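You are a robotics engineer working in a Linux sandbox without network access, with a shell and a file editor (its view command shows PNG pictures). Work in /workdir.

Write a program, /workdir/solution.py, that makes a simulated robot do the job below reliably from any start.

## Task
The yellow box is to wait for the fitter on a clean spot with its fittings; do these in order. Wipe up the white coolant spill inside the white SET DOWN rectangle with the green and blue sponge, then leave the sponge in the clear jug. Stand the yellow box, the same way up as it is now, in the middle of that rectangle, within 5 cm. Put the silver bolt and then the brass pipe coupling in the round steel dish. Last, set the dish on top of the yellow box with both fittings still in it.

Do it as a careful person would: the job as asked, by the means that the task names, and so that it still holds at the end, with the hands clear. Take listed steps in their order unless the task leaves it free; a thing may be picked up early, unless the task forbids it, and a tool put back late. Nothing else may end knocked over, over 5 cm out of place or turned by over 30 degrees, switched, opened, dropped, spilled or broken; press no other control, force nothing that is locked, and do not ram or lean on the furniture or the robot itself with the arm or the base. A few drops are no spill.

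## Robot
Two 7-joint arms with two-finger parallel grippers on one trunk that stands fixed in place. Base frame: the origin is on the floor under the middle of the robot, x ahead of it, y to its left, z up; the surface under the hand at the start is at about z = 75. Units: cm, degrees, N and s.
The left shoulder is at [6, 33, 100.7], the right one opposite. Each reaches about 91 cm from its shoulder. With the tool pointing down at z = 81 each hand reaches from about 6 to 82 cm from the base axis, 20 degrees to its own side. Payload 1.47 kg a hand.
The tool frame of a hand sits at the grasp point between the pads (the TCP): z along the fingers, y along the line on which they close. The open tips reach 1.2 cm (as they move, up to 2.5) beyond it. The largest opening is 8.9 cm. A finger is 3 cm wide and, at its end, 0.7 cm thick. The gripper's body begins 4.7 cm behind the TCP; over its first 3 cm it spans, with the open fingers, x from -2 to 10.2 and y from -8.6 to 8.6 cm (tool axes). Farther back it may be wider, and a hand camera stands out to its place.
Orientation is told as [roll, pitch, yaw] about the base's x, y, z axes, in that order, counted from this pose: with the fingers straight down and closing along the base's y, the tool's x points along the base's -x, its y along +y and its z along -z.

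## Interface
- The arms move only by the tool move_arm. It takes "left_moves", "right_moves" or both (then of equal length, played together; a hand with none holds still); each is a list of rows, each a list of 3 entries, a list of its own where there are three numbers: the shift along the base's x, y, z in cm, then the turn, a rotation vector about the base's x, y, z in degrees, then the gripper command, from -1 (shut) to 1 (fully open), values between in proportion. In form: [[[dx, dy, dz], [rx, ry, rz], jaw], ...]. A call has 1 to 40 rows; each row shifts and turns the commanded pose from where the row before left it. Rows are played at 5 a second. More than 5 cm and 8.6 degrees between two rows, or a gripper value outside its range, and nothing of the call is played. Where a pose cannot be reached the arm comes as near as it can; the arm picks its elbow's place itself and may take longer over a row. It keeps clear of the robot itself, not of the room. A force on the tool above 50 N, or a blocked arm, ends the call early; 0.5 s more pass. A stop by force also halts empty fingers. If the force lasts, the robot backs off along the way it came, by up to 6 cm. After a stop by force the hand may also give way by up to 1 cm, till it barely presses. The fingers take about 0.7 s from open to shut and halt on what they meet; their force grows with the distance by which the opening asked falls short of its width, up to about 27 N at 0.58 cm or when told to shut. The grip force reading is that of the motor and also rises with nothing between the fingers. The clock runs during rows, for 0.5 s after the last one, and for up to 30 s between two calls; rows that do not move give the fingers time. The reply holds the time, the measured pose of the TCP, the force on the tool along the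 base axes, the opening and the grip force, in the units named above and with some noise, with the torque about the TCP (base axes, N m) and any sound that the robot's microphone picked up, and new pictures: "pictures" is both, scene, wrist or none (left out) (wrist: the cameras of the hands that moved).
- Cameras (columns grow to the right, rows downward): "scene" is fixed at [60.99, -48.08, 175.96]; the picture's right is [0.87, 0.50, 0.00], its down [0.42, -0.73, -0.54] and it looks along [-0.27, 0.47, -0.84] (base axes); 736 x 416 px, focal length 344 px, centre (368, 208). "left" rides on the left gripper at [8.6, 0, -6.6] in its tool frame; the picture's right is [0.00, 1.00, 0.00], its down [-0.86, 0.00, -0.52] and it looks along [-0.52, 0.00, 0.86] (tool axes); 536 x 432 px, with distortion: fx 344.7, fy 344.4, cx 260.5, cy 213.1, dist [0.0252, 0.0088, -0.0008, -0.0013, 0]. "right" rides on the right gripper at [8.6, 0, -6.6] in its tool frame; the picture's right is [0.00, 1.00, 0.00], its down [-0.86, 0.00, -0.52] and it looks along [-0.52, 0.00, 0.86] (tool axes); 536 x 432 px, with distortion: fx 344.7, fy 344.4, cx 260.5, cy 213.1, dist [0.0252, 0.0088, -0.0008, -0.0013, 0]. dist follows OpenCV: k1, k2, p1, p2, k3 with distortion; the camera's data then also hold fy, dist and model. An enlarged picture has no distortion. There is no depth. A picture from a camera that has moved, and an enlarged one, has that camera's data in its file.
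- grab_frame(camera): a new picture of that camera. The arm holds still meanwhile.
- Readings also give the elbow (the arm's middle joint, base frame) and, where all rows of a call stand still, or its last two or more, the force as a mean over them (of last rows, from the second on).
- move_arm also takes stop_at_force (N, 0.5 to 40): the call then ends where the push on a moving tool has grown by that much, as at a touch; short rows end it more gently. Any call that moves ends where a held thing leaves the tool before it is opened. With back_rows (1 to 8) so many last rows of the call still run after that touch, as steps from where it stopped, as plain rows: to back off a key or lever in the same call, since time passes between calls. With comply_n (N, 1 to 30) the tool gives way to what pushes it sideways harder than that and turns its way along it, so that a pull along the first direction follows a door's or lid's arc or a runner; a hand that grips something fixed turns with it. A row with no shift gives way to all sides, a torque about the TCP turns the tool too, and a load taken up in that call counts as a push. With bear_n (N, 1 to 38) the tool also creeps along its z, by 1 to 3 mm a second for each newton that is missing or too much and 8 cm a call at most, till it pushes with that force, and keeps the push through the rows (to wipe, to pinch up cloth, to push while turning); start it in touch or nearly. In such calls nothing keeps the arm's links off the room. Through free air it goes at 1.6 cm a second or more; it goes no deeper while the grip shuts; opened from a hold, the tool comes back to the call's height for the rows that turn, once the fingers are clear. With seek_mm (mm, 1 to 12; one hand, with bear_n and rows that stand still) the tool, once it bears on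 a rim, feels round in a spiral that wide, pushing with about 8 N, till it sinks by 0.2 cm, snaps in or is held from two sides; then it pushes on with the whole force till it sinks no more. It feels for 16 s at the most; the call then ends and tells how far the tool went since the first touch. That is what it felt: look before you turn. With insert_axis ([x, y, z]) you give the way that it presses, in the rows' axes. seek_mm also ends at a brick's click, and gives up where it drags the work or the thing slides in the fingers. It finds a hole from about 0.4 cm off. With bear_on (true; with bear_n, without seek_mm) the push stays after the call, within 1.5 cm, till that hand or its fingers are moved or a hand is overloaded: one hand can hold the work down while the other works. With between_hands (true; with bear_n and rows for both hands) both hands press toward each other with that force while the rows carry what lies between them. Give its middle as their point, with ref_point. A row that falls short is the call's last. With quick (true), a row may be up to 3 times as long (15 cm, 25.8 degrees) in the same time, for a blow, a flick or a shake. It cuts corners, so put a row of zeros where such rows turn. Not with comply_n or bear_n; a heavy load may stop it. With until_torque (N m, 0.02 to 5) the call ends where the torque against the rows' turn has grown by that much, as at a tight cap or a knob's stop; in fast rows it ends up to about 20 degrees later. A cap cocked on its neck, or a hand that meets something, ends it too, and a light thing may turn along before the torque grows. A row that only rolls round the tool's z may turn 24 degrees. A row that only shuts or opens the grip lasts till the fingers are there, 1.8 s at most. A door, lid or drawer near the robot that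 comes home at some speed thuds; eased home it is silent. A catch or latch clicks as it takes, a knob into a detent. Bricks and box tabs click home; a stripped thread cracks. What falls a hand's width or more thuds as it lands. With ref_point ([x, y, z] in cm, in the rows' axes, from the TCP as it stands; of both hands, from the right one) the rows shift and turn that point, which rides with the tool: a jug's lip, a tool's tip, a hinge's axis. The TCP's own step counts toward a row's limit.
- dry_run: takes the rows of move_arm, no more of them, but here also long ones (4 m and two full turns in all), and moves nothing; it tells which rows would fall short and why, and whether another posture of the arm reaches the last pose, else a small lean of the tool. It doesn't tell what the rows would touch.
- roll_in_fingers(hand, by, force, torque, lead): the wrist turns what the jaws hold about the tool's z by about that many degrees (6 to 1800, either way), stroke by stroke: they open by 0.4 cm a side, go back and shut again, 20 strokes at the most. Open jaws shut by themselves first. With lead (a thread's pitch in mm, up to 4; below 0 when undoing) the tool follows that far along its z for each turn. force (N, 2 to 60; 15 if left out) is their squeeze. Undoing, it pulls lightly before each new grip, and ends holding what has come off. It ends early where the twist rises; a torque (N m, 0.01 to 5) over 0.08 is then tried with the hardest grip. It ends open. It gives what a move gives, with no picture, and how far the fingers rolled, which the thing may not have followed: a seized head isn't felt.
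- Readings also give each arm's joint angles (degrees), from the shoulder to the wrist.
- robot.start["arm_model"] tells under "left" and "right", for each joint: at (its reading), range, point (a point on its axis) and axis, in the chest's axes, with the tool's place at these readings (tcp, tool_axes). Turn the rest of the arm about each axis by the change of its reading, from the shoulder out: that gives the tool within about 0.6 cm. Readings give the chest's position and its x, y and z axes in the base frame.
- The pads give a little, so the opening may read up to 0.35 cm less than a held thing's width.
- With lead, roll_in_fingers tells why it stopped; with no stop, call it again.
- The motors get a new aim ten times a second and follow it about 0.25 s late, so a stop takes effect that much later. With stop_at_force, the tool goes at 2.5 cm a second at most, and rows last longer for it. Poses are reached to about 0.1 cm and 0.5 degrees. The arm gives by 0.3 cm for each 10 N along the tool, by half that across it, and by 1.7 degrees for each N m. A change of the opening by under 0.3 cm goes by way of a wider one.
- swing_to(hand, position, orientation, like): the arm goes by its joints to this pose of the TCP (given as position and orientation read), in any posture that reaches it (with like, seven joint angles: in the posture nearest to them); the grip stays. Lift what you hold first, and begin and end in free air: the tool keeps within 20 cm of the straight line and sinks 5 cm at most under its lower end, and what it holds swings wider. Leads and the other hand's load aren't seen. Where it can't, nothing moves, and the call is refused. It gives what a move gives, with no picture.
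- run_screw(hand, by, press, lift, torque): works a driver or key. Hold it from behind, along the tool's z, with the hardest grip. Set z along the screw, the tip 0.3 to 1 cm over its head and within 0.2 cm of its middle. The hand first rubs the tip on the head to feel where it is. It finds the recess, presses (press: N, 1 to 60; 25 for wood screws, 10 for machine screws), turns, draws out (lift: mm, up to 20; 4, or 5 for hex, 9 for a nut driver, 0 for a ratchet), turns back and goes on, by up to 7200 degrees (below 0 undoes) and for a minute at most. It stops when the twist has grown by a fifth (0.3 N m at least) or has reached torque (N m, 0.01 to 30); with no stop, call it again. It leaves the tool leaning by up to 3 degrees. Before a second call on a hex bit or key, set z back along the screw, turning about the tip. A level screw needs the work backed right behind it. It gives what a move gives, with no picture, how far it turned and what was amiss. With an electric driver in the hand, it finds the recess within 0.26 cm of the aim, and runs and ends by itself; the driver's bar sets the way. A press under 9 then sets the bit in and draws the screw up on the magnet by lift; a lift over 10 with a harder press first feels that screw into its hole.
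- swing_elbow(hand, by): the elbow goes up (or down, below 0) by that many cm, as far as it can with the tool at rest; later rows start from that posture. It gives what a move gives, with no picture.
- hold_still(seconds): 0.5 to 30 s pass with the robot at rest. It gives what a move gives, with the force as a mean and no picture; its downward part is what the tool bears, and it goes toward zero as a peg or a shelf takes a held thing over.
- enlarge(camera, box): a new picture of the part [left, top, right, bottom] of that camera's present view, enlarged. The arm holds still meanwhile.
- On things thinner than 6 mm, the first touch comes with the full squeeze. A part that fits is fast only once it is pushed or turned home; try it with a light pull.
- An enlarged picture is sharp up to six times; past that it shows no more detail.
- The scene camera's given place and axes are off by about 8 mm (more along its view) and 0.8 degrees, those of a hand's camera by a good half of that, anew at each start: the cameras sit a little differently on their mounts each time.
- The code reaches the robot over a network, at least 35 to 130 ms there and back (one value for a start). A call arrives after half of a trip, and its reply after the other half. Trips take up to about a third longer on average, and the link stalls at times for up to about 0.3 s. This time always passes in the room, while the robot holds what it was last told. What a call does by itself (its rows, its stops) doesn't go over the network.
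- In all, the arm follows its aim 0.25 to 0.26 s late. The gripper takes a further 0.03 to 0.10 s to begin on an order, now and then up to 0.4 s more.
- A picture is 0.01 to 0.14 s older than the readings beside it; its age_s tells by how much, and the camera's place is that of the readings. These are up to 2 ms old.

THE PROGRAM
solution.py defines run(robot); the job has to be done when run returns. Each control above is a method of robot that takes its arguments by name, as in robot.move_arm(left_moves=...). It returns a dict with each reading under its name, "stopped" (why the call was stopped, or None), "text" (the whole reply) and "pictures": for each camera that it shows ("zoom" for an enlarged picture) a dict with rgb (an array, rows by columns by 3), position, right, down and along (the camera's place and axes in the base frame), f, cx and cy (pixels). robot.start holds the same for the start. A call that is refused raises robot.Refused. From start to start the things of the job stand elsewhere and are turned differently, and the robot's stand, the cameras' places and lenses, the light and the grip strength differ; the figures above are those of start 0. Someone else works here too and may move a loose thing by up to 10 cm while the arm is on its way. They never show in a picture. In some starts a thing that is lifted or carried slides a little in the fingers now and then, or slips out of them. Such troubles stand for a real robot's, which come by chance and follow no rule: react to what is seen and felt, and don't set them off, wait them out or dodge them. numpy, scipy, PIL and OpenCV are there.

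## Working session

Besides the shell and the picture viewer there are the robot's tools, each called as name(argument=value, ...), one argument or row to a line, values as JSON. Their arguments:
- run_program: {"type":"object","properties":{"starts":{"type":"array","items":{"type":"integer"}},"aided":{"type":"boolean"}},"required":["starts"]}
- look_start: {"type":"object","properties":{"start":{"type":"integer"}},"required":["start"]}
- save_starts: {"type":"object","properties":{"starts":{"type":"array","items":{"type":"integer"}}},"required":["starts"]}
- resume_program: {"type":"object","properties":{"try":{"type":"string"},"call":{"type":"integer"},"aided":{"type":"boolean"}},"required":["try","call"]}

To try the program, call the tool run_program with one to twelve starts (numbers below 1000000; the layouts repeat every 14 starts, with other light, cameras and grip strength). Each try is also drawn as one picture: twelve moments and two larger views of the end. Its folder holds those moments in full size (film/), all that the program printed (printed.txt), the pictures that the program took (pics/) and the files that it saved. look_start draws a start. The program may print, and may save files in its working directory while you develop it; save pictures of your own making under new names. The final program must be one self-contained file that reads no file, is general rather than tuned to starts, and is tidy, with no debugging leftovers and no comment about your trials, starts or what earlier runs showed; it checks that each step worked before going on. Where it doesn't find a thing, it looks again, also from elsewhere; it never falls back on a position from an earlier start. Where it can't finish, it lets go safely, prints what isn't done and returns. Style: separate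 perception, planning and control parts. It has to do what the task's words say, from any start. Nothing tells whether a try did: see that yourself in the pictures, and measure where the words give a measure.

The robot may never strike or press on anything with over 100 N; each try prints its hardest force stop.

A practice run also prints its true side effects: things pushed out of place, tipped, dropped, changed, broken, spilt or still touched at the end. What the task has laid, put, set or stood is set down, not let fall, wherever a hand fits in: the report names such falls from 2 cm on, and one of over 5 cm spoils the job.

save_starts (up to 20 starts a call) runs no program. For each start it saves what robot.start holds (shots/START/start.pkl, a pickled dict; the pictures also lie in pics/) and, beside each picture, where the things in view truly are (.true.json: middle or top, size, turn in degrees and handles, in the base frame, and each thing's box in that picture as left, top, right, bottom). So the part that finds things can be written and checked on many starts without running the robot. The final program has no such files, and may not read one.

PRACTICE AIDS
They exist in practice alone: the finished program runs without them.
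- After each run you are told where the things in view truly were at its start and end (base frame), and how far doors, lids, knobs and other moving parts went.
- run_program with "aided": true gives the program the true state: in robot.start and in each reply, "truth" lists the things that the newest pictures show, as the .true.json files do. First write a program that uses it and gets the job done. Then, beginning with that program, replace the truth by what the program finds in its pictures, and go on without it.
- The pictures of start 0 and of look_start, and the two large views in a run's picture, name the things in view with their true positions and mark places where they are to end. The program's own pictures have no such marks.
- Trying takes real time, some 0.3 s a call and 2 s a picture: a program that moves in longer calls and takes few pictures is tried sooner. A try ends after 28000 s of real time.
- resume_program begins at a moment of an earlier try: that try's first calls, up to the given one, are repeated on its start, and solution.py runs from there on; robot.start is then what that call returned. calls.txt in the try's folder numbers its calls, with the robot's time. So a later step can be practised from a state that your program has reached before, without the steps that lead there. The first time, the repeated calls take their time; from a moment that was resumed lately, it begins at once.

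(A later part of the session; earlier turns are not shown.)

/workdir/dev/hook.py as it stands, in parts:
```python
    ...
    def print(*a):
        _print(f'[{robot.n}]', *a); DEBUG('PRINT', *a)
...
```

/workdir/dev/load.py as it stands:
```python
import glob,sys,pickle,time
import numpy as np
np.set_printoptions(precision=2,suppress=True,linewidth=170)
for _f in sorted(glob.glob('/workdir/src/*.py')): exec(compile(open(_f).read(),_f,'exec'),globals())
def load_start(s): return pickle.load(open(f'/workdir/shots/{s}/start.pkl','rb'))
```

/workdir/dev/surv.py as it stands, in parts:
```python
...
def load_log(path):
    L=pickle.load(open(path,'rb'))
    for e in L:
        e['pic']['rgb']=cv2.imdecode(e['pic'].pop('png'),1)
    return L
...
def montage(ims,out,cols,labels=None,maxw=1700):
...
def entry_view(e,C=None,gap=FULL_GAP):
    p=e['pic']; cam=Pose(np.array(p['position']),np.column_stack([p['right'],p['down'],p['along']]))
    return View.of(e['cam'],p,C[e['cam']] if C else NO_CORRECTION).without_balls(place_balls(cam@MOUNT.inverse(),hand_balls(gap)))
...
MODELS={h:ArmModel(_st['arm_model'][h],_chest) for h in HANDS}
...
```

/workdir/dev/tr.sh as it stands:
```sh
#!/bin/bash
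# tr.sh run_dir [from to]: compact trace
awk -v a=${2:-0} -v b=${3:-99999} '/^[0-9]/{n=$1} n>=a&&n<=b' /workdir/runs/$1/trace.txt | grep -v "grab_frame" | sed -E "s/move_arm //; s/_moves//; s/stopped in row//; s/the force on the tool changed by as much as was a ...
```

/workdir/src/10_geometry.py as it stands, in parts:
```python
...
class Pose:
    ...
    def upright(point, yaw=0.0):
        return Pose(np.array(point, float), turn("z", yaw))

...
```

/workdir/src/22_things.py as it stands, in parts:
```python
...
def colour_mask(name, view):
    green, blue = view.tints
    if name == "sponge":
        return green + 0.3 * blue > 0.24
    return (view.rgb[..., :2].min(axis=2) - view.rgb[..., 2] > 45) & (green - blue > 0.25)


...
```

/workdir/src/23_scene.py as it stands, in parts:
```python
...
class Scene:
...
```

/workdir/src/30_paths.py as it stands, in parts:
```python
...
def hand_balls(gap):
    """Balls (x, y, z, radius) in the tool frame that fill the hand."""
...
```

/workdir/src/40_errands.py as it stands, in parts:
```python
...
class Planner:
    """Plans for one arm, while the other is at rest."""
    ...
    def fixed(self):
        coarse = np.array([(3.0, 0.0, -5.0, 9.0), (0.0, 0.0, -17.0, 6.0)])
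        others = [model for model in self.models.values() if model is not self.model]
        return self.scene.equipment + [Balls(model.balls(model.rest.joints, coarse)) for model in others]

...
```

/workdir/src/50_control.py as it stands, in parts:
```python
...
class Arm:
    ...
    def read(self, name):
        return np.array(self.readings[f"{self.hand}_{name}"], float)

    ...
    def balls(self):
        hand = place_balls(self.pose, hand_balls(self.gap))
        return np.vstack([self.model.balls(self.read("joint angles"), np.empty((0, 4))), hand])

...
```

```bash
cd /workdir && cat dev/surv.py && cat src/20_views.py src/22_things.py
```

```text
exec(open('/workdir/dev/load.py').read())
def load_log(path):
    L=pickle.load(open(path,'rb'))
    for e in L:
        e['pic']['rgb']=cv2.imdecode(e['pic'].pop('png'),1)
    return L
def survey(s):
    return load_log(glob.glob(f'/workdir/runs/00[78]_start{s}/log.pkl')[0])
def montage(ims,out,cols,labels=None,maxw=1700):
    w=max(i.shape[1] for i in ims); h=max(i.shape[0] for i in ims)
    rows=(len(ims)+cols-1)//cols
    M=np.zeros((h*rows,w*cols,3),np.uint8)
    for k,i in enumerate(ims):
        if i.ndim==2: i=np.dstack([i]*3)
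        i=np.ascontiguousarray(np.clip(i,0,255).astype(np.uint8))
        if labels: cv2.putText(i,str(labels[k]),(4,14),0,0.5,(255,0,255),1,cv2.LINE_AA)
        M[(k//cols)*h:(k//cols)*h+i.shape[0],(k%cols)*w:(k%cols)*w+i.shape[1]]=i
    if M.shape[1]>maxw: M=cv2.resize(M,(maxw,M.shape[0]*maxw//M.shape[1]),interpolation=cv2.INTER_AREA)
    cv2.imwrite(out,M[:,:,::-1])

MOUNT=Pose(np.array([8.6,0,-6.6]),np.column_stack([[0,1,0],[-.857,0,-.515],[-.515,0,.857]]))
def entry_view(e,C=None,gap=FULL_GAP):
    p=e['pic']; cam=Pose(np.array(p['position']),np.column_stack([p['right'],p['down'],p['along']]))
    return View.of(e['cam'],p,C[e['cam']] if C else NO_CORRECTION).without_balls(place_balls(cam@MOUNT.inverse(),hand_balls(gap)))
def survey_views(s,L=None):
    L=L or survey(s); E={e['tag']+(e['cam'][0] if e['tag']=='start' else ''):e for e in L if e['cam']!='scene'}
    T=L[-1]['T']; vs=[entry_view(E[k]) for k in ('L1','R1','L2','R2')]
    area,C=fit_area(vs,Pose.upright(T['fixture table set-down area']['top']))
    return {k:entry_view(e,C) for k,e in E.items()},T,area
def true_pose(T,name):
    t=T[{'jug':'measuring jug','dish':'steel parts dish','box':'yellow box','coupling':'brass coupling'}.get(name,name)]
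    p=np.array([*t['centre'][:2],t['foot_top_z'][0] if 'foot_top_z' in t else 75.0])
    if name=='sponge':
        c=np.array(t['corners']); d=max((c[1]-c[0],c[2]-c[1]),key=np.linalg.norm); return Pose.upright(p,heading_of(d))
    if name=='jug': p=p-1.45*direction(t['yaw'])
    return Pose.upright(p,t['yaw'])
def true_scene(T):
    return Scene(Pose.upright(T['fixture table set-down area']['top']),{n:Thing(n,true_pose(T,n),SIZE[n]) for n in SIZE})
def scene_error(sc,T):
    o=''
    for n in SIZE:
        if n not in sc.things: o+=f'| {n} MISSING '; continue
        t=sc[n]; tp=true_pose(T,n); o+=f"| {n}{'*' if t.stowed else ''} {(t.pose.p-tp.p)[:2]} {0 if n=='dish' else wrap(t.pose.yaw-tp.yaw,360 if n=='jug' else 180):.0f} "
    return o
_st=load_start(0)
_chest=Pose(np.array(_st['chest position'],float),np.array(_st['chest axes'],float).T)
MODELS={h:ArmModel(_st['arm_model'][h],_chest) for h in HANDS}
import json
def layout_scene(k):
    for f in glob.glob(f'/workdir/runs/*_start*/log.pkl'):
        s=int(f.split('start')[1].split('/')[0])
        if s%14==k and s>=100 and int(f.split('runs/')[1][:3])<=8:
            L=pickle.load(open(f,'rb')); T=L[-1]['T'] if isinstance(L[-1],dict) and 'T' in L[-1] else None
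            if T: return true_scene(T)
try: LAY=pickle.load(open('/workdir/dev/layouts.pkl','rb'))
except Exception: LAY=None


# ======================================================================================================
# Perception: pictures and their top-down maps
# ======================================================================================================

NO_CORRECTION = Pose(np.zeros(3), np.eye(3))


@dataclass(frozen=True, eq=False)
class View:
    """An undistorted picture. Its camera's axes are right, down and along; seen is where the robot isn't."""
    hand: str
    rgb: np.ndarray
    lens: np.ndarray
    camera: Pose
    seen: np.ndarray

    @staticmethod
    def of(hand, picture, correction=NO_CORRECTION):
        lens = np.array([[picture["f"], 0.0, picture["cx"]], [0.0, picture.get("fy", picture["f"]), picture["cy"]],
                         [0.0, 0.0, 1.0]])
        size, distortion = picture["rgb"].shape[1::-1], np.array(picture.get("dist", np.zeros(5)))
        source = cv2.initUndistortRectifyMap(lens, distortion, None, lens, size, cv2.CV_32FC2)[0]
        rgb = cv2.remap(picture["rgb"].astype(np.float32), source, None, cv2.INTER_LINEAR, borderMode=cv2.BORDER_REPLICATE)
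        seen = np.all((source > 2) & (source < np.array(size) - 3), axis=2).astype(np.uint8)
        axes = Rotation.from_matrix(np.column_stack([picture[axis] for axis in ("right", "down", "along")]))
        return View(hand, rgb, lens, Pose(np.array(picture["position"], float), axes.as_matrix()) @ correction, seen)

    def corrected(self, correction):
        return replace(self, camera=self.camera @ correction)

    def without(self, bodies):
        """This view, blind to what lies in line with the convex bodies, which are given as points."""
        seen = self.seen.copy()
        for points in bodies:
            depth = self.camera.to_local(points)[:, 2:] - 1.0
            front = depth[:, 0] > 0
            if front.any():
                part = depth[front, None] / (depth[front, None] - depth[~front])
                cut = points[front, None] + part * (points[~front] - points[front, None])
                pixels = self.project(np.vstack([points[front], cut.reshape(-1, 3)]))
                cv2.fillConvexPoly(seen, cv2.convexHull(pixels.astype(np.int32)), 0)
        return replace(self, seen=seen)

    def without_balls(self, balls):
        apart = np.linalg.norm(balls[:, :3] - self.camera.p, axis=1) > balls[:, 3] + 2.0
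        return self.without([ball[:3] + (ball[3] + 0.6) * SPHERE_POINTS for ball in balls[apart]])

    def project(self, points):
        pixels = self.camera.to_local(points) @ self.lens.T
        return pixels[..., :2] / np.maximum(pixels[..., 2:], 0.1)

    def on_plane(self, pixels, z):
        """The points at that height which the pixels show."""
        rays = np.insert(np.asarray(pixels, float), 2, 1.0, axis=-1) @ np.linalg.inv(self.lens).T @ self.camera.R.T
        return self.camera.p + rays * (z - self.camera.p[2]) / np.minimum(rays[..., 2:], -1e-3)

    def sample(self, image, points):
        """The image's values at a 2D array of points, and whether these are seen."""
        pixels = self.project(points).astype(np.float32)
        return (cv2.remap(image, pixels, None, cv2.INTER_LINEAR, borderMode=cv2.BORDER_REPLICATE),
                cv2.remap(self.seen, pixels, None, cv2.INTER_NEAREST) > 0)

    @cached_property
    def light(self):
        """Logarithm of the brightness, so that differences are contrasts."""
        return np.log(self.rgb.mean(axis=2) + 12.0)

    @cached_property
    def tints(self):
        """Logarithms of green over red and of blue over red, both zero on the grey that fills most of the picture."""
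        red, green, blue = np.log(cv2.GaussianBlur(self.rgb, (0, 0), 0.8) + 12.0).transpose(2, 0, 1)
        green, blue = green - red, blue - red
        grey = (self.seen > 0) & (np.abs(green) < 0.2) & (np.abs(blue) < 0.35)
        return tuple(tint - (np.median(tint[grey]) if grey.any() else 0.0) for tint in (green, blue))


@dataclass(frozen=True, eq=False)
class Chart:
    """A level grid round a pose; its columns go along the pose's x, its rows along y."""
    pose: Pose
    size: tuple
    cell: float

    @cached_property
    def local(self):
        xs, ys = (self.cell * np.arange(-n, n + 1) for n in np.ceil(np.array(self.size) / 2 / self.cell))
        return np.dstack([*np.meshgrid(xs, ys), np.zeros((len(ys), len(xs)))])

    def points(self, height=0.0):
        return self.pose.raised(height).to_world(self.local)

    def cells(self, length):
        """The odd number of cells that spans the length."""
        return 2 * int(round(length / self.cell / 2)) + 1

    def stencil(self, radius):
        """The x and y of a square of cells that reaches as far as the radius."""
        steps = self.cell * np.arange(-np.ceil(radius / self.cell), np.ceil(radius / self.cell) + 1)
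        return np.meshgrid(steps, steps)

    def peak(self, scores):
        """The place of the highest score, to a part of a cell."""
        row, column = np.unravel_index(np.argmax(scores), scores.shape)
        shift = np.zeros(3)
        for axis, line in enumerate((scores[row, max(column - 1, 0):column + 2], scores[max(row - 1, 0):row + 2, column])):
            if len(line) == 3:
                shift[axis] = (line[2] - line[0]) / (2 * (2 * line[1] - line[0] - line[2]) + 1e-9)
        return self.pose.to_world(self.local[row, column] + self.cell * shift)


def correlate(image, kernel):
    return cv2.filter2D(image.astype(np.float32), -1, kernel.astype(np.float32), borderType=cv2.BORDER_CONSTANT)


def mean_under(kernel, values, weights, least=0.5):
    """Weighted mean of the values under the kernel at each cell; it fades where little has any weight."""
    return correlate(values * weights, kernel) / np.maximum(correlate(weights, kernel), least * kernel.sum())


def brighter_than_around(image, cells):
    disc = cv2.getStructuringElement(cv2.MORPH_ELLIPSE, (cells, cells))
    return cv2.morphologyEx(image, cv2.MORPH_TOPHAT, disc)


# ======================================================================================================
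# Perception: the things
# ======================================================================================================

def edge_field(view, chart, height):
    """How much of an edge there is at each cell, as the cosine and sine of twice its normal's angle."""
    light, seen = view.sample(view.light, chart.points(height))
    along_y, along_x = np.gradient(light, chart.cell)
    scale = seen / (along_x ** 2 + along_y ** 2 + 0.2 ** 2)
    return np.array([(along_x ** 2 - along_y ** 2) * scale, 2 * along_x * along_y * scale, seen])


def find_round(name, views, chart):
    """The pose of the jug or the dish by its circular edges, and how well these match."""
    x, y = chart.stencil(SIZE[name][0] / 2 + 1.0)
    twice = 2 * np.arctan2(y, x)
    match = weight = 0.0
    for radius, height in RINGS[name]:
        band = np.exp(-0.5 * ((np.hypot(x, y) - radius) / 0.14) ** 2)
        band /= band.sum()
        cosine, sine, seen = sum(edge_field(view, chart, height) for view in views)
        match = match + correlate(cosine, band * np.cos(twice)) + correlate(sine, band * np.sin(twice))
        weight = weight + correlate(seen, band)
    scores = match / (np.maximum(weight, 0.8 * len(RINGS[name])) + 0.3)
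    return Pose.upright(chart.peak(scores)), float(scores.max())


def turned_to_handle(jug, views):
    """The jug's pose, turned till the straight edges of its handle and spout match."""
    chart, yaws = Chart(Pose.upright(jug.p), (22.0, 22.0), 0.1), np.arange(0.0, 360.0, 2.0)
    spin, scores = np.exp(1j * np.radians(yaws))[:, None], 0.0
    for start, end, height in JUG_EDGES:
        start, end = complex(*start), complex(*end)
        cosine, sine, seen = ndimage.gaussian_filter(sum(edge_field(view, chart, height) for view in views), (0, 1, 1))
        cells = spin * np.linspace(start, end, 30) / chart.cell + len(seen) // 2 * (1 + 1j)
        edges = ((cosine + 1j * sine) / (seen + 0.5))[np.rint(cells.imag).astype(int), np.rint(cells.real).astype(int)]
        match = -(edges / (spin * (end - start) / abs(end - start)) ** 2).real.mean(axis=1)
        scores = scores + np.sqrt(np.maximum(ndimage.gaussian_filter1d(match, 0.7, mode="wrap") + 0.05, 0.0))
    return Pose.upright(jug.p, yaws[np.argmax(scores)])


def colour_mask(name, view):
    green, blue = view.tints
    if name == "sponge":
        return green + 0.3 * blue > 0.24
    return (view.rgb[..., :2].min(axis=2) - view.rgb[..., 2] > 45) & (green - blue > 0.25)


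def largest_patch(name, view, chart):
    """The largest patch of the thing's colour over the chart: its area, middle and pixels of true outline."""
    mask = (colour_mask(name, view) & (view.seen > 0)).astype(np.uint8)
    mask = cv2.morphologyEx(mask, cv2.MORPH_OPEN, np.ones((3, 3), np.uint8))
    inside = cv2.erode(view.seen, np.ones((7, 7), np.uint8))
    patches = []
    for contour in cv2.findContours(mask, cv2.RETR_EXTERNAL, cv2.CHAIN_APPROX_NONE)[0]:
        moments = cv2.moments(contour)
        if moments["m00"] < 200:
            continue
        middle = view.on_plane(np.array([moments["m10"], moments["m01"]]) / moments["m00"], chart.pose.p[2] + SIZE[name][2] / 2)
        if np.all(np.abs(chart.pose.to_local(middle)[:2]) < np.array(chart.size) / 2):
            outline = contour[::3, 0]
            patches.append((moments["m00"] * (view.camera.to_local(middle)[2] / view.lens[0, 0]) ** 2, middle,
                            outline[inside[outline[:, 1], outline[:, 0]] > 0].astype(float)))
    return max(patches, key=lambda patch: patch[0], default=None)


def beyond_outline(view, body, pixels):
    """How far, in cm at the body's distance, the pixels lie outside the outline of a convex body."""
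    hull = view.project(body)
    hull = hull[cv2.convexHull(hull.astype(np.float32), returnPoints=False).ravel()]
    normals = (np.roll(hull, -1, axis=0) - hull)[:, ::-1] * (1.0, -1.0)
    normals /= np.linalg.norm(normals, axis=1, keepdims=True)
    outside = (pixels @ normals.T - (hull * normals).sum(axis=1)).max(axis=1)
    return outside * view.camera.to_local(body.mean(axis=0))[2] / view.lens[0, 0]


def box_parts():
    """The box as convex parts: its body, and the side walls that stand out at the open side."""
    x, y, z = np.array(SIZE["box"]) * (0.5, 0.5, 1.0)
    return [corners_between((BOX_LIP_X, -y, 0.0), (x, y, z)),
            *(corners_between((-x, side * y, 0.0), (x, side * (y - 0.2), z)) for side in (-1, 1))]


def find_cuboid(name, views, chart, size, near=None):
    """The pose of the sponge or the box by its coloured outline, and the share of that outline which fits."""
    patches = [(view, *patch) for view in views if (patch := largest_patch(name, view, chart))]
    patches = [patch for patch in patches if patch[1] > 0.15 * size[0] * size[1] and len(patch[3]) > 20]
    if not patches:
        return None, 0.0
    parts = box_parts() if name == "box" else [Block(NO_CORRECTION, *standing(size)).hull(-0.1)]

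    def misfit(values, guess):
        pose = Pose.upright((*values[:2], chart.pose.p[2]), values[2])
        errors = [np.min([beyond_outline(view, pose.to_world(part), outline) for part in parts], axis=0)
                  for view, _, _, outline in patches]
        return np.concatenate([(values - guess) * (0.2, 0.2, 0.02), *errors])

    def fit(guess, loss, scale):
        return optimize.least_squares(misfit, guess, args=(np.array(guess),), loss=loss, f_scale=scale,
                                      x_scale=(1.0, 1.0, 10.0), max_nfev=30)

    middle = max(patches, key=lambda patch: patch[1])[2]
    guesses = [(*near.p[:2], near.yaw)] if near else [(*middle[:2], yaw) for yaw in (-60.0, 0.0, 60.0)]
    rough = min((fit(guess, "soft_l1", 0.3) for guess in guesses), key=lambda result: result.cost)
    exact = fit(rough.x, "cauchy", 0.15)
    return Pose.upright((*exact.x[:2], chart.pose.p[2]), wrap(exact.x[2], 180.0)), float(np.mean(np.abs(exact.fun) < 0.4))


def find_fitting(name, views, chart, allowed):
    """The pose of the bolt (a bar of sharp detail) or the coupling (of brass) on the allowed cells, and the match."""
    length, width, height = SIZE[name]
    detail = brass = weight = 0.0
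    for view in views:
        points = chart.points(height / 2)
        light, seen = view.sample(view.light, points)
        seen = seen & allowed
        detail = detail + seen * np.clip(np.hypot(*np.gradient(light, chart.cell)) - 0.25, 0.0, 0.6) / 0.6
        brass = brass + seen * np.clip((-view.sample(view.tints[1], points)[0] - 0.15) / 0.2, 0.0, 1.0)
        weight = weight + seen
    detail, brass, weight = detail / np.maximum(weight, 1), brass / np.maximum(weight, 1), np.minimum(weight, 1)
    x, y = chart.stencil(length / 2 + 2.0)
    yaws, found = np.arange(0.0, 180.0, 10.0), []
    for yaw in yaws:
        along, across = x * direction(yaw)[0] + y * direction(yaw)[1], y * direction(yaw)[0] - x * direction(yaw)[1]
        off = np.maximum(np.abs(along) - length / 2, np.abs(across) - width / 2)
        on, beside = np.clip(0.5 - off / chart.cell, 0.0, 1.0), (off > 0.5) & (off < 1.5)
        if name == "bolt":
            halves = [mean_under(on * (side * across > 0.15), detail - brass, weight, 0.6) for side in (-1, 1)]
            scores = np.minimum(*halves) - mean_under(beside, detail, weight, 0.2)
            scores -= 0.6 * mean_under(beside & (np.abs(across) < width), detail, weight, 0.2)
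        else:
            scores = mean_under(on, brass, weight, 0.6) - 0.5 * mean_under(beside, brass, weight, 0.2)
            scores *= np.minimum(mean_under(on, detail, weight, 0.2) / 0.35, 1.0)
        found.append((scores.max(), chart.peak(scores)))
    best = int(np.argmax([score for score, _ in found]))
    before, score, after = (found[(best + step) % len(yaws)][0] for step in (-1, 0, 1))
    yaw = yaws[best] + 10.0 * (after - before) / (2 * (2 * score - before - after) + 1e-9)
    return Pose.upright(found[best][1], chart.pose.yaw + yaw), float(score)
```

```bash
cd /workdir && cat dev/load.py && cat > /tmp/a.py <<'E'
exec(open('/workdir/dev/surv.py').read())
L=load_log('/workdir/runs/010_start12/log.pkl')
es=[e for e in L if 84<=e['n']<=95]
print([(e['n'],e['cam']) for e in es])
ims=[]
for e in es:
    if e['cam']=='scene': continue
    v=entry_view(e); im=v.rgb.copy(); m=colour_mask('sponge',v)
    im[m]=(255,0,0)*np.ones(3)*0.5+im[m]*0.5
    ims.append(im)
montage(ims,'/workdir/v/a.png',2,maxw=1100)
E
python3 /tmp/a.py
```

```text
import glob,sys,pickle,time
import numpy as np
np.set_printoptions(precision=2,suppress=True,linewidth=170)
for _f in sorted(glob.glob('/workdir/src/*.py')): exec(compile(open(_f).read(),_f,'exec'),globals())
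def load_start(s): return pickle.load(open(f'/workdir/shots/{s}/start.pkl','rb'))
[(86, 'left'), (88, 'left'), (91, 'right'), (93, 'right'), (95, 'scene')]
```

View /workdir/v/a.png

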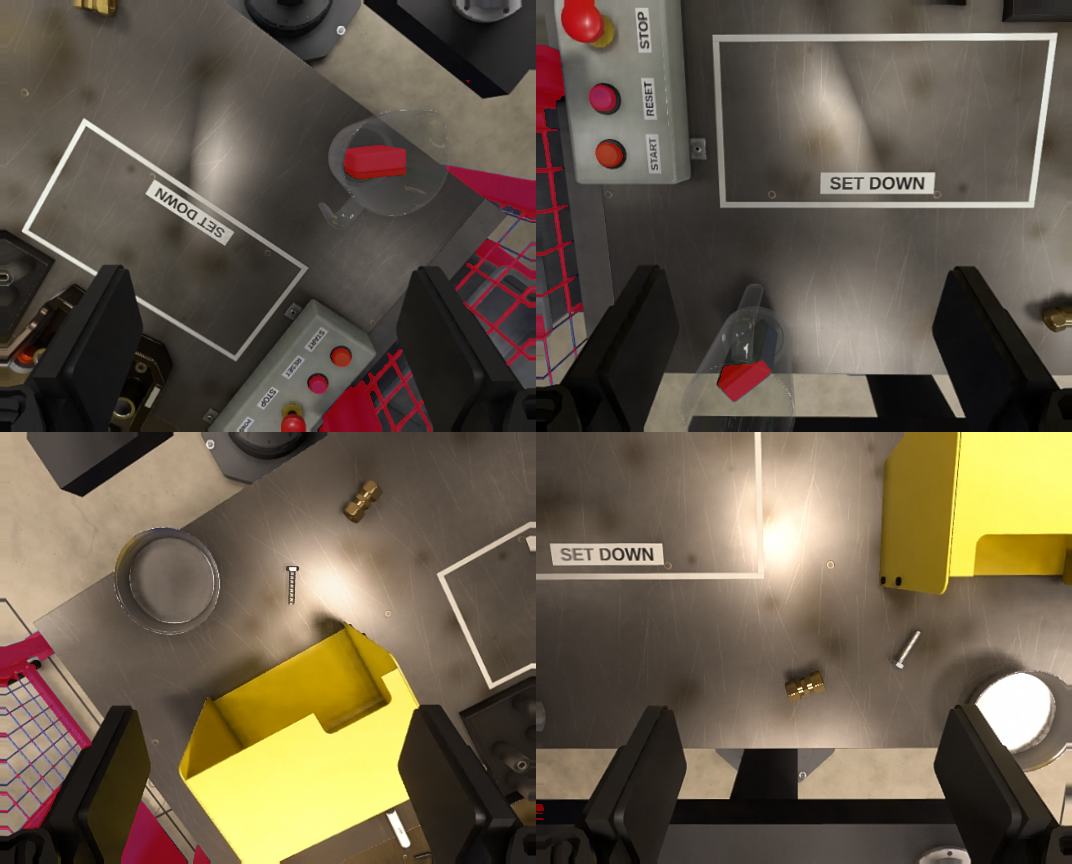

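```bash
cd /workdir && cat > /tmp/a.py <<'E'
exec(open('/workdir/dev/surv.py').read())
sc=Scene(Pose.upright((56,12,75)),{})
P=Planner(MODELS,'left',sc); other=P.fixed[-1:]
M=MODELS['left']
for q in ([82,20,0,101,-99,74,-148],[82,22,0,100,-100,74,-147],[80,22,1,100,-100,74,32],[77,9,0,114,-109,63,-142],[76,23,0,106,-113,64,-136],[76,38,0,96,-116,66,-130],[76,38,-1,96,-115,65,50]):
    b=M.balls(np.array(q,float),hand_balls(8.88)); ob=other[0].balls if hasattr(other[0],'balls') else None
    d=np.linalg.norm(b[:,None,:3]-ob[None,:,:3],axis=2)-b[:,None,3]-ob[None,:,3]
    i,j=np.unravel_index(d.argmin(),d.shape); print(q,round(d.min(),1),i,b[i],j,ob[j])
print(ob)
E
python3 /tmp/a.py; grep -h -B1 TRUTH runs/010_start12/trace.txt | grep -A1 -E "^(5[3-9]|6[0-9]) " | cut -c1-200;  W=170 dev/tr.sh 010_start10 0 225 | grep -E "errand|again|TRUTH yellow"
```

```text
[82, 20, 0, 101, -99, 74, -148] 4.7 40 [ 11.69 -21.18 111.4    5.5 ] 0 [ -1.77 -31.7  113.05   7.  ]
[82, 22, 0, 100, -100, 74, -147] 4.5 40 [ 11.78 -21.78 110.15   5.5 ] 0 [ -1.77 -31.7  113.05   7.  ]
[80, 22, 1, 100, -100, 74, 32] 5.5 34 [ 30.26 -24.81 117.87   0.8 ] 10 [ 31.49 -34.39 129.69   9.  ]
[77, 9, 0, 114, -109, 63, -142] 7.5 20 [ 30.36 -20.21 119.87   0.8 ] 10 [ 31.49 -34.39 129.69   9.  ]
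[76, 23, 0, 106, -113, 64, -136] 9.9 20 [ 32.35 -24.64 112.63   0.8 ] 10 [ 31.49 -34.39 129.69   9.  ]
[76, 38, 0, 96, -116, 66, -130] 12.0 7 [ 17.8  -19.78 104.28   5.5 ] 0 [ -1.77 -31.7  113.05   7.  ]
[76, 38, -1, 96, -115, 65, 50] 12.7 7 [ 18.53 -19.63 104.29   5.5 ] 0 [ -1.77 -31.7  113.05   7.  ]
[[ -1.77 -31.7  113.05   7.  ]
 [ -9.54 -30.4  125.41   7.  ]
 [ -5.17 -31.13 128.23   8.  ]
 [ -4.5  -31.24 137.04   6.5 ]
 [  2.7  -32.44 140.33   6.  ]
 [  9.89 -33.64 143.62   6.  ]
 [ 16.19 -34.69 146.49   6.  ]
 [ 22.97 -32.78 149.37   5.5 ]
 [ 21.99 -38.7  149.37   5.5 ]
 [ 22.48 -35.74 149.37   6.  ]
 [ 31.49 -34.39 129.69   9.  ]
 [ 29.98 -36.99 141.69   6.  ]]
53 t120.5 move_arm {'left_moves': 15, 'stop_at_force': 3.5} l p[64.07,3.12,78.82] o[0.1,0.0,30.3] F[-0.7,0.4,1.8] T[0.03,0.02,0.02] gap4.78 g6.5 q[27,48,0,77,0,55,-122] STOP stopped in row 10 (left ha
      TRUTH sponge [64.0, 3.3, 78.9] -> [64.1, 3.1, 76.7] yaw None tilt None
   # errand spill sponge drag right [58.  -4.  81.1] [ 36.  38.  -2.  89. -14.  60. -59.]
   # again sponge 1.0 (array([-0.16, -0.02,  0.  ]), 0)
   # errand spill sponge  left [58.2  0.9 78.4] [  32.   40.   -0.   92.    0.   49. -137.]
   # again sponge 1.0 (array([-0.05,  0.2 ,  0.  ]), -1)
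   # errand sponge sponge  left [54.1 12.4 77.8] [  -7.   36.   10.  117.   74.   61. -148.]
   # again sponge 1.0 (array([-0.04, -0.  ,  0.  ]), -180)
   # again jug 0.26 (array([-0.04, -0.09,  0.  ]), -58)
   # errand box box  right [ 49.2 -21.4  96.5] [  53.   -4.  -11.  157. -115.   79.   65.]
   # again box 0.44 (array([0.02, 0.04, 0.  ]), 0)
      TRUTH yellow box [52.0, -23.2, 85.8] -> [52.4, -23.6, 85.8] yaw 0.0 tilt 0
      TRUTH yellow box [52.4, -23.6, 85.8] -> [52.7, -23.7, 87.7] yaw 0.0 tilt 1
      TRUTH yellow box [52.7, -23.8, 87.7] -> [57.0, 19.4, 87.7] yaw 0.0 tilt 0
      TRUTH yellow box [57.0, 19.4, 87.6] -> [57.0, 19.4, 85.8] yaw 0.0 tilt 0
   # errand bolt bolt drag left [48.2  0.8 79.2] [ 46.  27.  -4. 111. -18.  46. -66.]
   # again bolt 0.64 (array([-0.28, -0.2 ,  0.  ]), -192)
   # errand bolt bolt  right [48.2  0.9 78. ] [ 36.  24.   2. 123.   9.  22.  62.]
   # again bolt 0.51 (array([ 0.16, -0.13,  0.  ]), -195)
   # again dish 0.51 (array([-0.21,  0.21,  0.  ]), 0)
   # errand coupling coupling  left [36.1  8.8 77.7] [ 39.   6.  -0. 147.   0.  27.  -0.]
   # again coupling 0.83 (array([-0.31,  0.2 ,  0.  ]), -1)
   # again dish 0.48 (array([-0.33, -0.04,  0.  ]), 0)
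   # errand dish dish  right [ 33.6 -15.6  79. ] [ 18.  -2.   6. 154.  34.  38. -40.]
   # again dish 0.61 (array([-0.15,  0.06,  0.  ]), 0)
   # again box 0.55 (array([-1.22,  0.54,  0.  ]), -5)
```

```bash
cd /workdir && cat src/10_geometry.py src/21_area.py; cat dev/plantest.py
```

```text
# ======================================================================================================
# Geometry
# ======================================================================================================

UP = np.array([0.0, 0.0, 1.0])
FINGERS_DOWN = np.diag([-1.0, 1.0, -1.0])
SPHERE_POINTS = np.array([np.array(way) / np.linalg.norm(way) for way in itertools.product((-1, 0, 1), repeat=3)
                          if any(way)])


def turn(axis, angle):
    """Rotation matrix about one of the axes "x", "y" and "z"."""
    c, s = np.cos(np.radians(angle)), np.sin(np.radians(angle))
    return np.array({"x": [[1, 0, 0], [0, c, -s], [0, s, c]],
                     "y": [[c, 0, s], [0, 1, 0], [-s, 0, c]],
                     "z": [[c, -s, 0], [s, c, 0], [0, 0, 1]]}[axis], float)


def direction(heading):
    """Level unit vector."""
    return turn("z", heading)[:, 0]


def heading_of(vector):
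    return float(np.degrees(np.arctan2(vector[1], vector[0])))


def wrap(angle, period=360.0):
    return (angle + period / 2) % period - period / 2


def level_distance(a, b):
    return float(np.hypot(a[0] - b[0], a[1] - b[1]))


def tool_axes(heading, pitch=0.0, roll=0.0):
    """Tool pointing down with its camera looking along the heading; pitch raises the camera's side."""
    return turn("z", heading) @ FINGERS_DOWN @ turn("y", pitch) @ turn("x", roll)


@dataclass(frozen=True, eq=False)
class Pose:
    p: np.ndarray
    R: np.ndarray

    @staticmethod
    def upright(point, yaw=0.0):
        return Pose(np.array(point, float), turn("z", yaw))

    @property
    def yaw(self):
        return heading_of(self.R[:, 0])

    def __matmul__(self, other):
        return Pose(self.p + self.R @ other.p, self.R @ other.R)

    def inverse(self):
        return Pose(-self.R.T @ self.p, self.R.T)

    def to_world(self, points):
        return np.asarray(points, float) @ self.R.T + self.p

    def to_local(self, points):
        return (np.asarray(points, float) - self.p) @ self.R

    def shifted(self, shift):
        return Pose(self.p + shift, self.R)

    def raised(self, height):
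        return self.shifted(height * UP)

    def at_height(self, z):
        return self.raised(z - self.p[2])

    def backed(self, distance):
        """This tool pose, drawn back along the fingers."""
        return self.shifted(-distance * self.R[:, 2])


def leg(start, goal, step=4.5, turn_step=8.0):
    """Evenly spaced poses after start, up to goal: the fingers swing by the shortest arc and roll about themselves."""
    normal = np.cross(start.R[:, 2], goal.R[:, 2])
    sine = np.linalg.norm(normal)
    swing = normal * np.arctan2(sine, start.R[:, 2] @ goal.R[:, 2]) / max(sine, 1e-9)
    roll = heading_of(((Rotation.from_rotvec(swing).as_matrix() @ start.R).T @ goal.R)[:, 0])
    count = max(np.linalg.norm(goal.p - start.p) / step,
                np.hypot(np.degrees(np.linalg.norm(swing)), roll) / turn_step)
    count = int(np.ceil(count - 1e-3))
    if count == 0:
        return []
    parts = np.arange(1, count + 1) / count
    swings = Rotation.from_rotvec(parts[:, None] * swing).as_matrix()
    return [Pose(start.p + part * (goal.p - start.p), swung @ start.R @ turn("z", part * roll))
            for part, swung in zip(parts, swings)]


def polyline(corners, step=4.5):
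    """Poses along straight legs through the corners, without the first."""
    return [pose for a, b in zip(corners, corners[1:]) for pose in leg(a, b, step)]


def corners_between(low, high):
    return np.array(list(itertools.product(*zip(low, high))), float)


def standing(size):
    """The low and the high corner of a cuboid that stands on its own origin."""
    return np.array(size) * (-0.5, -0.5, 0.0), np.array(size) * (0.5, 0.5, 1.0)


def circle_points(radius, height, count=20):
    return np.array([radius * direction(angle) + height * UP for angle in np.arange(count) * 360.0 / count])


@dataclass(frozen=True, eq=False)
class Block:
    """A cuboid between two corners in the frame of a pose."""
    pose: Pose
    low: tuple
    high: tuple

    def distance(self, points):
        local = self.pose.to_local(points)
        out = np.maximum(self.low - local, local - self.high)
        return np.linalg.norm(np.maximum(out, 0.0), axis=-1) + np.minimum(out.max(axis=-1), 0.0)

    def hull(self, margin=0.0):
        return self.pose.to_world(corners_between(np.subtract(self.low, margin), np.add(self.high, margin)))

    def surface(self):
        sides = [np.linspace(a, b, int((b - a) / 3.0) + 2) for a, b in zip(self.low, self.high)]
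        points = np.array(list(itertools.product(*sides)))
        return self.pose.to_world(points[np.any((points == self.low) | (points == self.high), axis=1)])


@dataclass(frozen=True, eq=False)
class Drum:
    """An upright cylinder."""
    foot: np.ndarray
    radius: float
    height: float

    def distance(self, points):
        offset = points - self.foot
        side, top = np.hypot(offset[..., 0], offset[..., 1]) - self.radius, offset[..., 2] - self.height
        return np.hypot(np.maximum(side, 0.0), np.maximum(top, 0.0)) + np.minimum(np.maximum(side, top), 0.0)

    def hull(self, margin=0.0):
        return self.foot + np.vstack([circle_points(self.radius + margin, z) for z in (0.0, self.height + margin)])

    def surface(self):
        return np.vstack([self.hull(), self.foot + circle_points(self.radius / 2, 0.0)])


@dataclass(frozen=True, eq=False)
class Balls:
    """A body made of balls (x, y, z, radius)."""
    balls: np.ndarray

    def distance(self, points):
        apart = np.linalg.norm(points[..., None, :] - self.balls[:, :3], axis=-1)
        return (apart - self.balls[:, 3]).min(axis=-1)


def place_balls(pose, balls):
    return np.column_stack([pose.to_world(balls[:, :3]), balls[:, 3]])


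def clearance(balls, bodies):
    """The narrowest gap between the balls (..., n, 4) and the bodies."""
    return np.min([(body.distance(balls[..., :3]) - balls[..., 3]).min(axis=-1) for body in bodies], axis=0)


# ======================================================================================================
# Perception: the SET DOWN area, the cameras' true places and the spill
# ======================================================================================================

TAPE_HALF = (np.array(AREA_SIZE) - TAPE_WIDTH) / 2


def find_area(views):
    """The rough pose of the tape rectangle, or None."""
    chart = Chart(Pose.upright((55.0, 0.0, BENCH_Z)), (110.0, 150.0), 0.4)
    lines = []
    for view in views:
        light, seen = view.sample(view.light, chart.points())
        lines.append(np.clip(brighter_than_around(light, chart.cells(2.5)) / 0.3, 0.0, 1.0) * seen)
    lines = np.max(lines, axis=0)
    x, y = chart.stencil(np.hypot(*TAPE_HALF) + 3.0)
    found = []
    for yaw in np.arange(-30.0, 31.0, 2.5):
        (c, s, _) = direction(yaw)
        off = np.abs(np.maximum(np.abs(c * x + s * y) - TAPE_HALF[0], np.abs(c * y - s * x) - TAPE_HALF[1]))
        on, beside = off < 0.4, (off > 1.3) & (off < 2.5)
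        scores = correlate(lines, on / on.sum() - beside / beside.sum())
        found.append((scores.max(), Pose.upright(chart.peak(scores), yaw)))
    score, area = max(found, key=lambda pair: pair[0])
    return area if score > 0.4 else None


def tape_pixels(view, area):
    """Pixels on the middle line of the tape, and the outward normal of the side that each lies on."""
    across = np.arange(-2.6, 2.61, 0.05)
    pixels, normals = [], []
    for axis, sign in itertools.product((0, 1), (-1.0, 1.0)):
        normal, tangent = sign * np.eye(3)[axis], np.eye(3)[1 - axis]
        along = np.arange(2.5 - TAPE_HALF[1 - axis], TAPE_HALF[1 - axis] - 2.4, 1.0)
        points = area.to_world(along[:, None, None] * tangent + (TAPE_HALF[axis] + across)[:, None] * normal)
        light, seen = view.sample(view.light, points)
        light = np.exp(light)
        middle, side = round(TAPE_WIDTH / 0.05), round(0.8 * TAPE_WIDTH / 0.05)
        ridge = ndimage.uniform_filter1d(light, middle + 1)
        flanks = np.maximum(np.roll(light, side, axis=1), np.roll(light, -side, axis=1))
        for row in np.flatnonzero(seen.all(axis=1)):
            top = side + np.argmax(ridge[row, side:-side] / flanks[row, side:-side])
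            profile = light[row, top - side:top + side + 1]
            if ridge[row, top] > 1.3 * flanks[row, top] and abs(np.log(profile[0] / profile[-1])) < 0.2:
                weights = np.maximum(profile - (profile.max() + 2 * flanks[row, top]) / 3, 0.0)
                pixels.append(view.project(weights @ points[row, top - side:top + side + 1] / weights.sum()))
                normals.append(normal)
    return np.reshape(pixels, (-1, 2)), np.reshape(normals, (-1, 3))


def fit_area(views, area):
    """The area's exact pose, and for each hand how its camera really sits, from the tape in all views."""
    marks = [tape_pixels(view, area) for view in views]

    def unpack(values):
        corrections = {hand: Pose(part[:3], Rotation.from_rotvec(part[3:], degrees=True).as_matrix())
                       for hand, part in zip(HANDS, values[3:].reshape(2, 6))}
        return Pose.upright((*values[:2], BENCH_Z), values[2]), corrections

    def misfit(values):
        pose, corrections = unpack(values)
        errors = [values[3:] * 0.4]
        for view, (pixels, normals) in zip(views, marks):
            points = pose.to_local(view.corrected(corrections[view.hand]).on_plane(pixels, BENCH_Z))
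            errors.append((points * normals).sum(axis=1) - np.abs(normals[:, :2]) @ TAPE_HALF)
        return np.concatenate(errors)

    start = np.concatenate([area.p[:2], [area.yaw], np.zeros(12)])
    return unpack(optimize.least_squares(misfit, start, loss="soft_l1", f_scale=0.2).x)


def area_markings(area, margin=0.35):
    """The tape's four sides and the label, each as the corners of a flat body."""
    x, y = TAPE_HALF
    spans = [((-x, side * y), (x, side * y)) for side in (-1, 1)] + [((side * x, -y), (side * x, y)) for side in (-1, 1)]
    spans = [(np.subtract(low, TAPE_WIDTH / 2), np.add(high, TAPE_WIDTH / 2)) for low, high in spans] + [LABEL]
    return [area.to_world(corners_between((*np.subtract(low, margin), 0.0), (*np.add(high, margin), 0.0)))
            for low, high in spans]


def find_spill(views, area):
    """Points of the area that are white in all views which see them, and the share of the area that is seen."""
    chart = Chart(area, tuple(2 * TAPE_HALF), 0.2)
    white, count = True, 0
    for view in views:
        light, seen = view.without(area_markings(area, 0.25)).sample(view.light, chart.points())
        if seen.mean() > 0.55:
            light = np.where(seen, light, np.median(light[seen]))
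            stands_out = np.minimum(brighter_than_around(light, chart.cells(14.0)), light - np.median(light[seen]))
            white, count = white & ((stands_out > 0.35) | ~seen), count + seen
    known = np.broadcast_to(count, chart.local.shape[:2]) >= 2
    white = cv2.morphologyEx((white & known).astype(np.uint8), cv2.MORPH_OPEN, np.ones((3, 3), np.uint8))
    return chart.points()[white > 0], float(known.mean())
exec(open('/workdir/dev/surv.py').read())
def desc(pose):
    z=pose.R[:,2]; return f"{pose.p.round(0)} tilt{np.degrees(np.arccos(-z[2])):.0f} hd{heading_of(-pose.R[:,0]):.0f}"
def do(err,sc,label,quiet=False):
    t0=time.process_time(); r=plan_errand(err,sc,MODELS); t=time.process_time()-t0
    if r is None:
        print(f'   {label}: NONE t{t:.1f}'); return None
    th=sc[err.name]; grip=r.grasp.pose.inverse()@th.pose; P=Planner(MODELS,r.hand,sc)
    c=r.way_in.straight(r.grasp.pose.raised(r.grasp.lift),loaded_shape(th,grip,r.grasp.squeeze),P.around(err.name,th.stowed and HOLDERS[err.name]))
    if err.strokes: c=P.strokes(err,c,grip,r.grasp.squeeze)[-1]
    d=P.delivery(err,c.onward(),grip,r.grasp.squeeze)
    new=d.place.pose@grip
    if not quiet: print(f"   {label}: {r.hand} {desc(r.grasp.pose)} sw{len(r.swings)} q{r.way_in.joints.round().astype(int)} -> {desc(d.place.pose)} rows{len(d.across.poses)} top{max(p.p[2] for p in d.across.poses):.0f} room {r.way_in.room:.1f}/{d.room:.1f} t{t:.1f}")
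    return sc.with_thing(replace(th,pose=Pose.upright(new.p,new.yaw),stowed=bool(err.holder)))
if __name__=='__main__':
  for k in (map(int,sys.argv[1:]) if len(sys.argv)>1 else range(14)):
    sc=true_scene(LAY[k]); print(k,sc.area.p[:2],{n:(*t.pose.p[:2].round(0).tolist(),round(t.pose.yaw)) for n,t in sc.things.items()})
    spill=sc.area.to_world([[-5.5,-6,0],[4.8,2.5,0]])
    s2=do(wiping(spill,MODELS),sc,'wipe')
    if not s2 or k in (12,13):
        s2=do(dragging('sponge',MODELS),sc,'drag'); s2=s2 and do(wiping(spill,MODELS),s2,'wipe')
    if s2: do(stowing('sponge'),s2,'stow')
    sc=replace(sc,things={n:t for n,t in sc.things.items() if n!='sponge'})
    sc=do(STANDING_BOX,sc,'box') or sc.with_thing(replace(sc['box'],pose=sc.area))
    for n in (*FITTINGS,'dish'): sc=do(stowing(n),sc,n) or sc
```

```bash
cd /workdir && W=170 dev/tr.sh 010_start10 96 165 | grep -v -E "^   # (dish|jug|coupling|box|sponge|in jug)|swing_to"; W=150 dev/tr.sh 010_start12 17 55 | grep -E "errand|TRUTH|again"
```

```text
97 t210.9 {'right': 4} r p[40.71,-18.41,96.49] o[90.0,-0.1,-110.6] F[-0.5,0.0,0.0] gap8.86 g0.1 q[62,-9,0,163,-96,87,64]
   # again box 0.44 (array([0.02, 0.04, 0.  ]), 0)
99 t213.1 {'right': 5} r p[40.7,-18.43,96.5] o[89.8,-0.2,-110.6] F[0.0,0.8,0.0] gap2.97 g0.2 q[62,-10,0,163,-96,87,63]
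100 t218.4 {'right': 24, F: 5.0} r p[48.7,-21.19,96.5] o[89.7,0.0,-110.3] F[0.0,0.5,1.0] gap2.97 g0.0 q[52,-5,-9,158,-114,79,65] STOP  24: TOUCH
      TRUTH yellow box [52.0, -23.2, 85.8] -> [52.4, -23.6, 85.8] yaw 0.0 tilt 0
101 t220.2 {'right': 4} r p[48.7,-21.19,96.5] o[89.7,0.0,-110.3] F[0.4,0.7,0.2] gap0.2 g24.7 q[52,-5,-9,158,-114,79,65]
102 t221.5 {'right': 3} r p[49.12,-21.38,98.45] o[89.8,0.1,-110.4] F[0.6,0.0,-9.1] gap0.2 g24.6 q[51,-9,-9,158,-115,77,61]
      TRUTH yellow box [52.4, -23.6, 85.8] -> [52.7, -23.7, 87.7] yaw 0.0 tilt 1
103 t222.9 hold_still {'seconds': 0.8} l p[30.03,36.97,124.65] o[-0.1,-0.1,120.1] F[-0.5,0.0,-0.5] gap8.83 g0.0 q[-10,-33,0,98,0,114,-70] r p[49.13,-21.43,98.37] o[90.1,0
104 t227.7 {'right': 20} r p[53.29,21.8,98.43] o[90.5,0.0,-109.9] F[-0.3,-0.5,-10.3] gap0.2 g24.7 q[67,57,3,63,-93,91,30]
      TRUTH yellow box [52.7, -23.8, 87.7] -> [57.0, 19.4, 87.7] yaw 0.0 tilt 0
105 t229.0 hold_still {'seconds': 0.8} l p[30.03,36.99,124.65] o[-0.1,-0.1,120.1] F[0.1,0.3,0.4] gap8.83 g0.0 q[-10,-33,0,98,0,114,-70] r p[53.29,21.76,98.33] o[90.4,0.0,
106 t231.7 {'right': 13, F: 8.0} r p[53.31,21.8,96.46] o[90.7,0.0,-110.0] F[0.2,0.0,-6.2] gap0.2 g25.5 q[68,59,3,62,-93,91,31] STOP  10: TOUCH
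      TRUTH yellow box [57.0, 19.4, 87.6] -> [57.0, 19.4, 85.8] yaw 0.0 tilt 0
107 t233.4 {'right': 3} r p[53.31,21.8,96.47] o[90.8,0.0,-110.0] F[-0.4,0.3,-0.6] gap2.01 g0.1 q[68,59,3,62,-93,91,31]
108 t236.4 {'right': 8} r p[39.96,17.31,112.01] o[89.4,0.1,-110.5] F[0.1,0.2,-0.1] gap2.01 g0.0 q[76,30,6,86,-87,102,27]
109 t238.3 {'right': 5} r p[39.96,17.3,111.92] o[89.4,0.1,-110.5] F[0.3,0.1,0.8] gap8.85 g0.1 q[76,30,6,86,-87,102,27]
   # bolt [(0.75, [48.5, 1.3]), (0.11, [25.4, -12.9])]
   # undone ['bolt', 'coupling', 'dish']
   # errand bolt bolt drag left [48.2  0.8 79.2] [ 46.  27.  -4. 111. -18.  46. -66.]
123 t267.6 {'left': 4} l p[46.93,-1.24,88.83] o[0.1,-15.2,58.0] F[-1.1,-0.5,-0.7] gap8.85 g0.0 q[44,19,1,106,-18,60,-67]
   # again bolt 0.64 (array([-0.28, -0.2 ,  0.  ]), -192)
125 t271.1 {'left': 6} l p[46.87,-1.3,88.83] o[0.0,-15.1,57.9] F[-0.7,-0.1,0.9] gap0.86 g0.0 q[44,19,1,106,-18,60,-67]
126 t272.0 {'left': 2} l p[45.99,-1.2,88.8] o[0.1,-15.2,45.8] F[0.9,-0.1,-0.2] gap0.86 g0.0 q[43,16,3,111,-20,56,-76]
127 t277.8 {'left': 26, F: 5.0} l p[47.8,0.68,79.23] o[0.2,-15.1,46.0] F[0.6,0.0,0.4] gap0.86 g0.1 q[44,26,-1,115,-22,42,-75]
128 t279.5 {'left': 11, F: 6.0} l p[47.83,0.58,78.56] o[-0.2,-15.3,46.0] F[-0.1,0.6,-0.2] gap0.86 g0.0 q[44,26,-1,115,-23,41,-74] STOP  6: TOUCH
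129 t281.3 {'left': 6} l p[42.55,-2.38,78.55] o[-0.1,-15.3,46.0] F[0.0,0.6,-0.1] gap0.86 g0.1 q[48,24,1,118,-24,42,-67]
130 t283.8 {'left': 9} l p[40.89,-4.01,106.07] o[0.0,-15.0,46.0] F[-0.5,0.4,1.4] gap0.86 g0.0 q[48,7,6,94,-16,82,-78]
131 t286.1 {'left': 6} l p[40.9,-3.97,106.06] o[0.1,-15.0,46.0] F[-0.1,0.3,0.0] gap8.91 g0.1 q[48,7,6,94,-16,82,-78]
   # bolt [(0.74, [48.4, 1.3]), (0.11, [25.4, -12.9])]
   # undone ['bolt', 'coupling', 'dish']
   # errand bolt bolt  right [48.2  0.9 78. ] [ 36.  24.   2. 123.   9.  22.  62.]
145 t315.9 {'right': 5} r p[47.15,-0.92,87.81] o[-11.9,0.0,148.0] F[-0.1,0.3,1.6] gap8.85 g0.0 q[35,9,2,124,7,35,64]
   # again bolt 0.51 (array([ 0.16, -0.13,  0.  ]), -195)
147 t318.1 {'right': 5} r p[47.09,-0.94,87.75] o[-11.9,0.0,148.0] F[-0.4,0.4,0.5] gap3.56 g0.0 q[35,9,2,125,7,35,64]
148 t319.1 {'right': 2} r p[46.73,-0.61,87.74] o[-11.8,-0.1,132.9] F[0.6,-0.2,-0.3] gap3.56 g0.1 q[38,9,0,126,2,34,84]
149 t324.8 {'right': 26, F: 5.0} r p[48.4,0.76,77.98] o[-11.8,-0.1,133.0] F[-0.3,-0.6,0.7] gap3.56 g0.0 q[38,24,0,123,2,21,83]
150 t326.6 {'right': 4} r p[48.34,0.86,77.97] o[-11.8,-0.1,133.0] F[-1.0,0.3,2.4] gap0.98 g27.0 q[38,24,0,123,2,21,83]
      TRUTH bolt [48.2, 1.6, 75.9] -> [48.4, 1.6, 75.9] yaw 131.0 tilt 1
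151 t327.7 {'right': 3} r p[48.28,0.74,80.89] o[-11.8,-0.1,133.0] F[0.7,-0.1,-0.9] gap0.98 g27.9 q[38,20,0,123,2,25,84]
      TRUTH bolt [48.4, 1.6, 75.9] -> [48.3, 1.5, 78.8] yaw 131.0 tilt 1
152 t329.8 {'right': 7} r p[26.78,-12.23,85.89] o[-12.0,-0.1,133.0] F[-0.1,-1.1,-0.5] gap0.98 g27.7 q[42,-35,4,171,4,32,90]
      TRUTH bolt [48.3, 1.5, 78.8] -> [26.8, -11.4, 83.8] yaw 131.0 tilt 1
   # again dish 0.51 (array([-0.21,  0.21,  0.  ]), 0)
154 t330.7 {'right': 1} r p[26.65,-11.91,85.82] o[-12.1,0.0,133.0] F[0.4,-0.5,0.0] gap0.98 g27.4 q[42,-35,5,171,4,32,90]
155 t334.8 {'right': 22, F: 3.5} r p[26.67,-11.91,79.37] o[-12.1,0.0,133.0] F[0.2,0.2,0.5] gap0.98 g28.0 q[41,-18,6,174,5,12,90] STOP  18: TOUCH
      TRUTH bolt [26.7, -11.1, 83.7] -> [26.7, -11.1, 77.3] yaw 131.0 tilt 0
156 t336.2 {'right': 3} r p[26.66,-11.91,79.37] o[-12.1,0.0,133.0] F[-0.7,0.1,1.0] gap2.25 g0.0 q[41,-18,6,174,5,12,90]
157 t338.3 {'right': 8} r p[25.55,-12.96,107.28] o[-12.2,0.0,133.0] F[0.6,0.1,0.2] gap2.25 g0.2 q[41,-50,4,143,3,76,90]
158 t340.5 {'right': 5} r p[25.48,-12.93,107.32] o[-12.0,0.0,133.0] F[-0.4,0.0,0.5] gap8.88 g0.1 q[41,-50,4,142,3,76,90]
   # again sponge 1.0 (array([ 0.09, -0.18,  0.  ]), 0)
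      TRUTH sponge [53.5, -13.1, 76.6] -> [56.5, -8.1, 76.7] yaw None tilt None
   # errand spill sponge  left [56.3 -8.2 78.4] [  39.   47.   -0.   79.   -0.   54. -137.]
   # again sponge 1.0 (array([0.09, 0.19, 0.  ]), 0)
      TRUTH sponge [56.5, -8.1, 76.6] -> [56.4, -7.9, 79.1] yaw None tilt None
      TRUTH sponge [56.4, -7.9, 79.1] -> [65.9, 7.0, 77.8] yaw None tilt None
      TRUTH sponge [65.9, 7.0, 77.8] -> [65.8, 6.8, 76.6] yaw None tilt None
      TRUTH sponge [65.8, 6.8, 76.6] -> [68.6, 20.9, 76.6] yaw None tilt None
      TRUTH sponge [68.6, 20.9, 76.6] -> [65.6, 7.2, 76.6] yaw None tilt None
      TRUTH sponge [65.6, 7.2, 76.6] -> [65.6, 7.2, 79.2] yaw None tilt None
      TRUTH sponge [65.6, 7.2, 79.2] -> [64.0, 3.3, 78.9] yaw None tilt None
      TRUTH sponge [64.0, 3.3, 78.9] -> [64.1, 3.1, 76.7] yaw None tilt None
```

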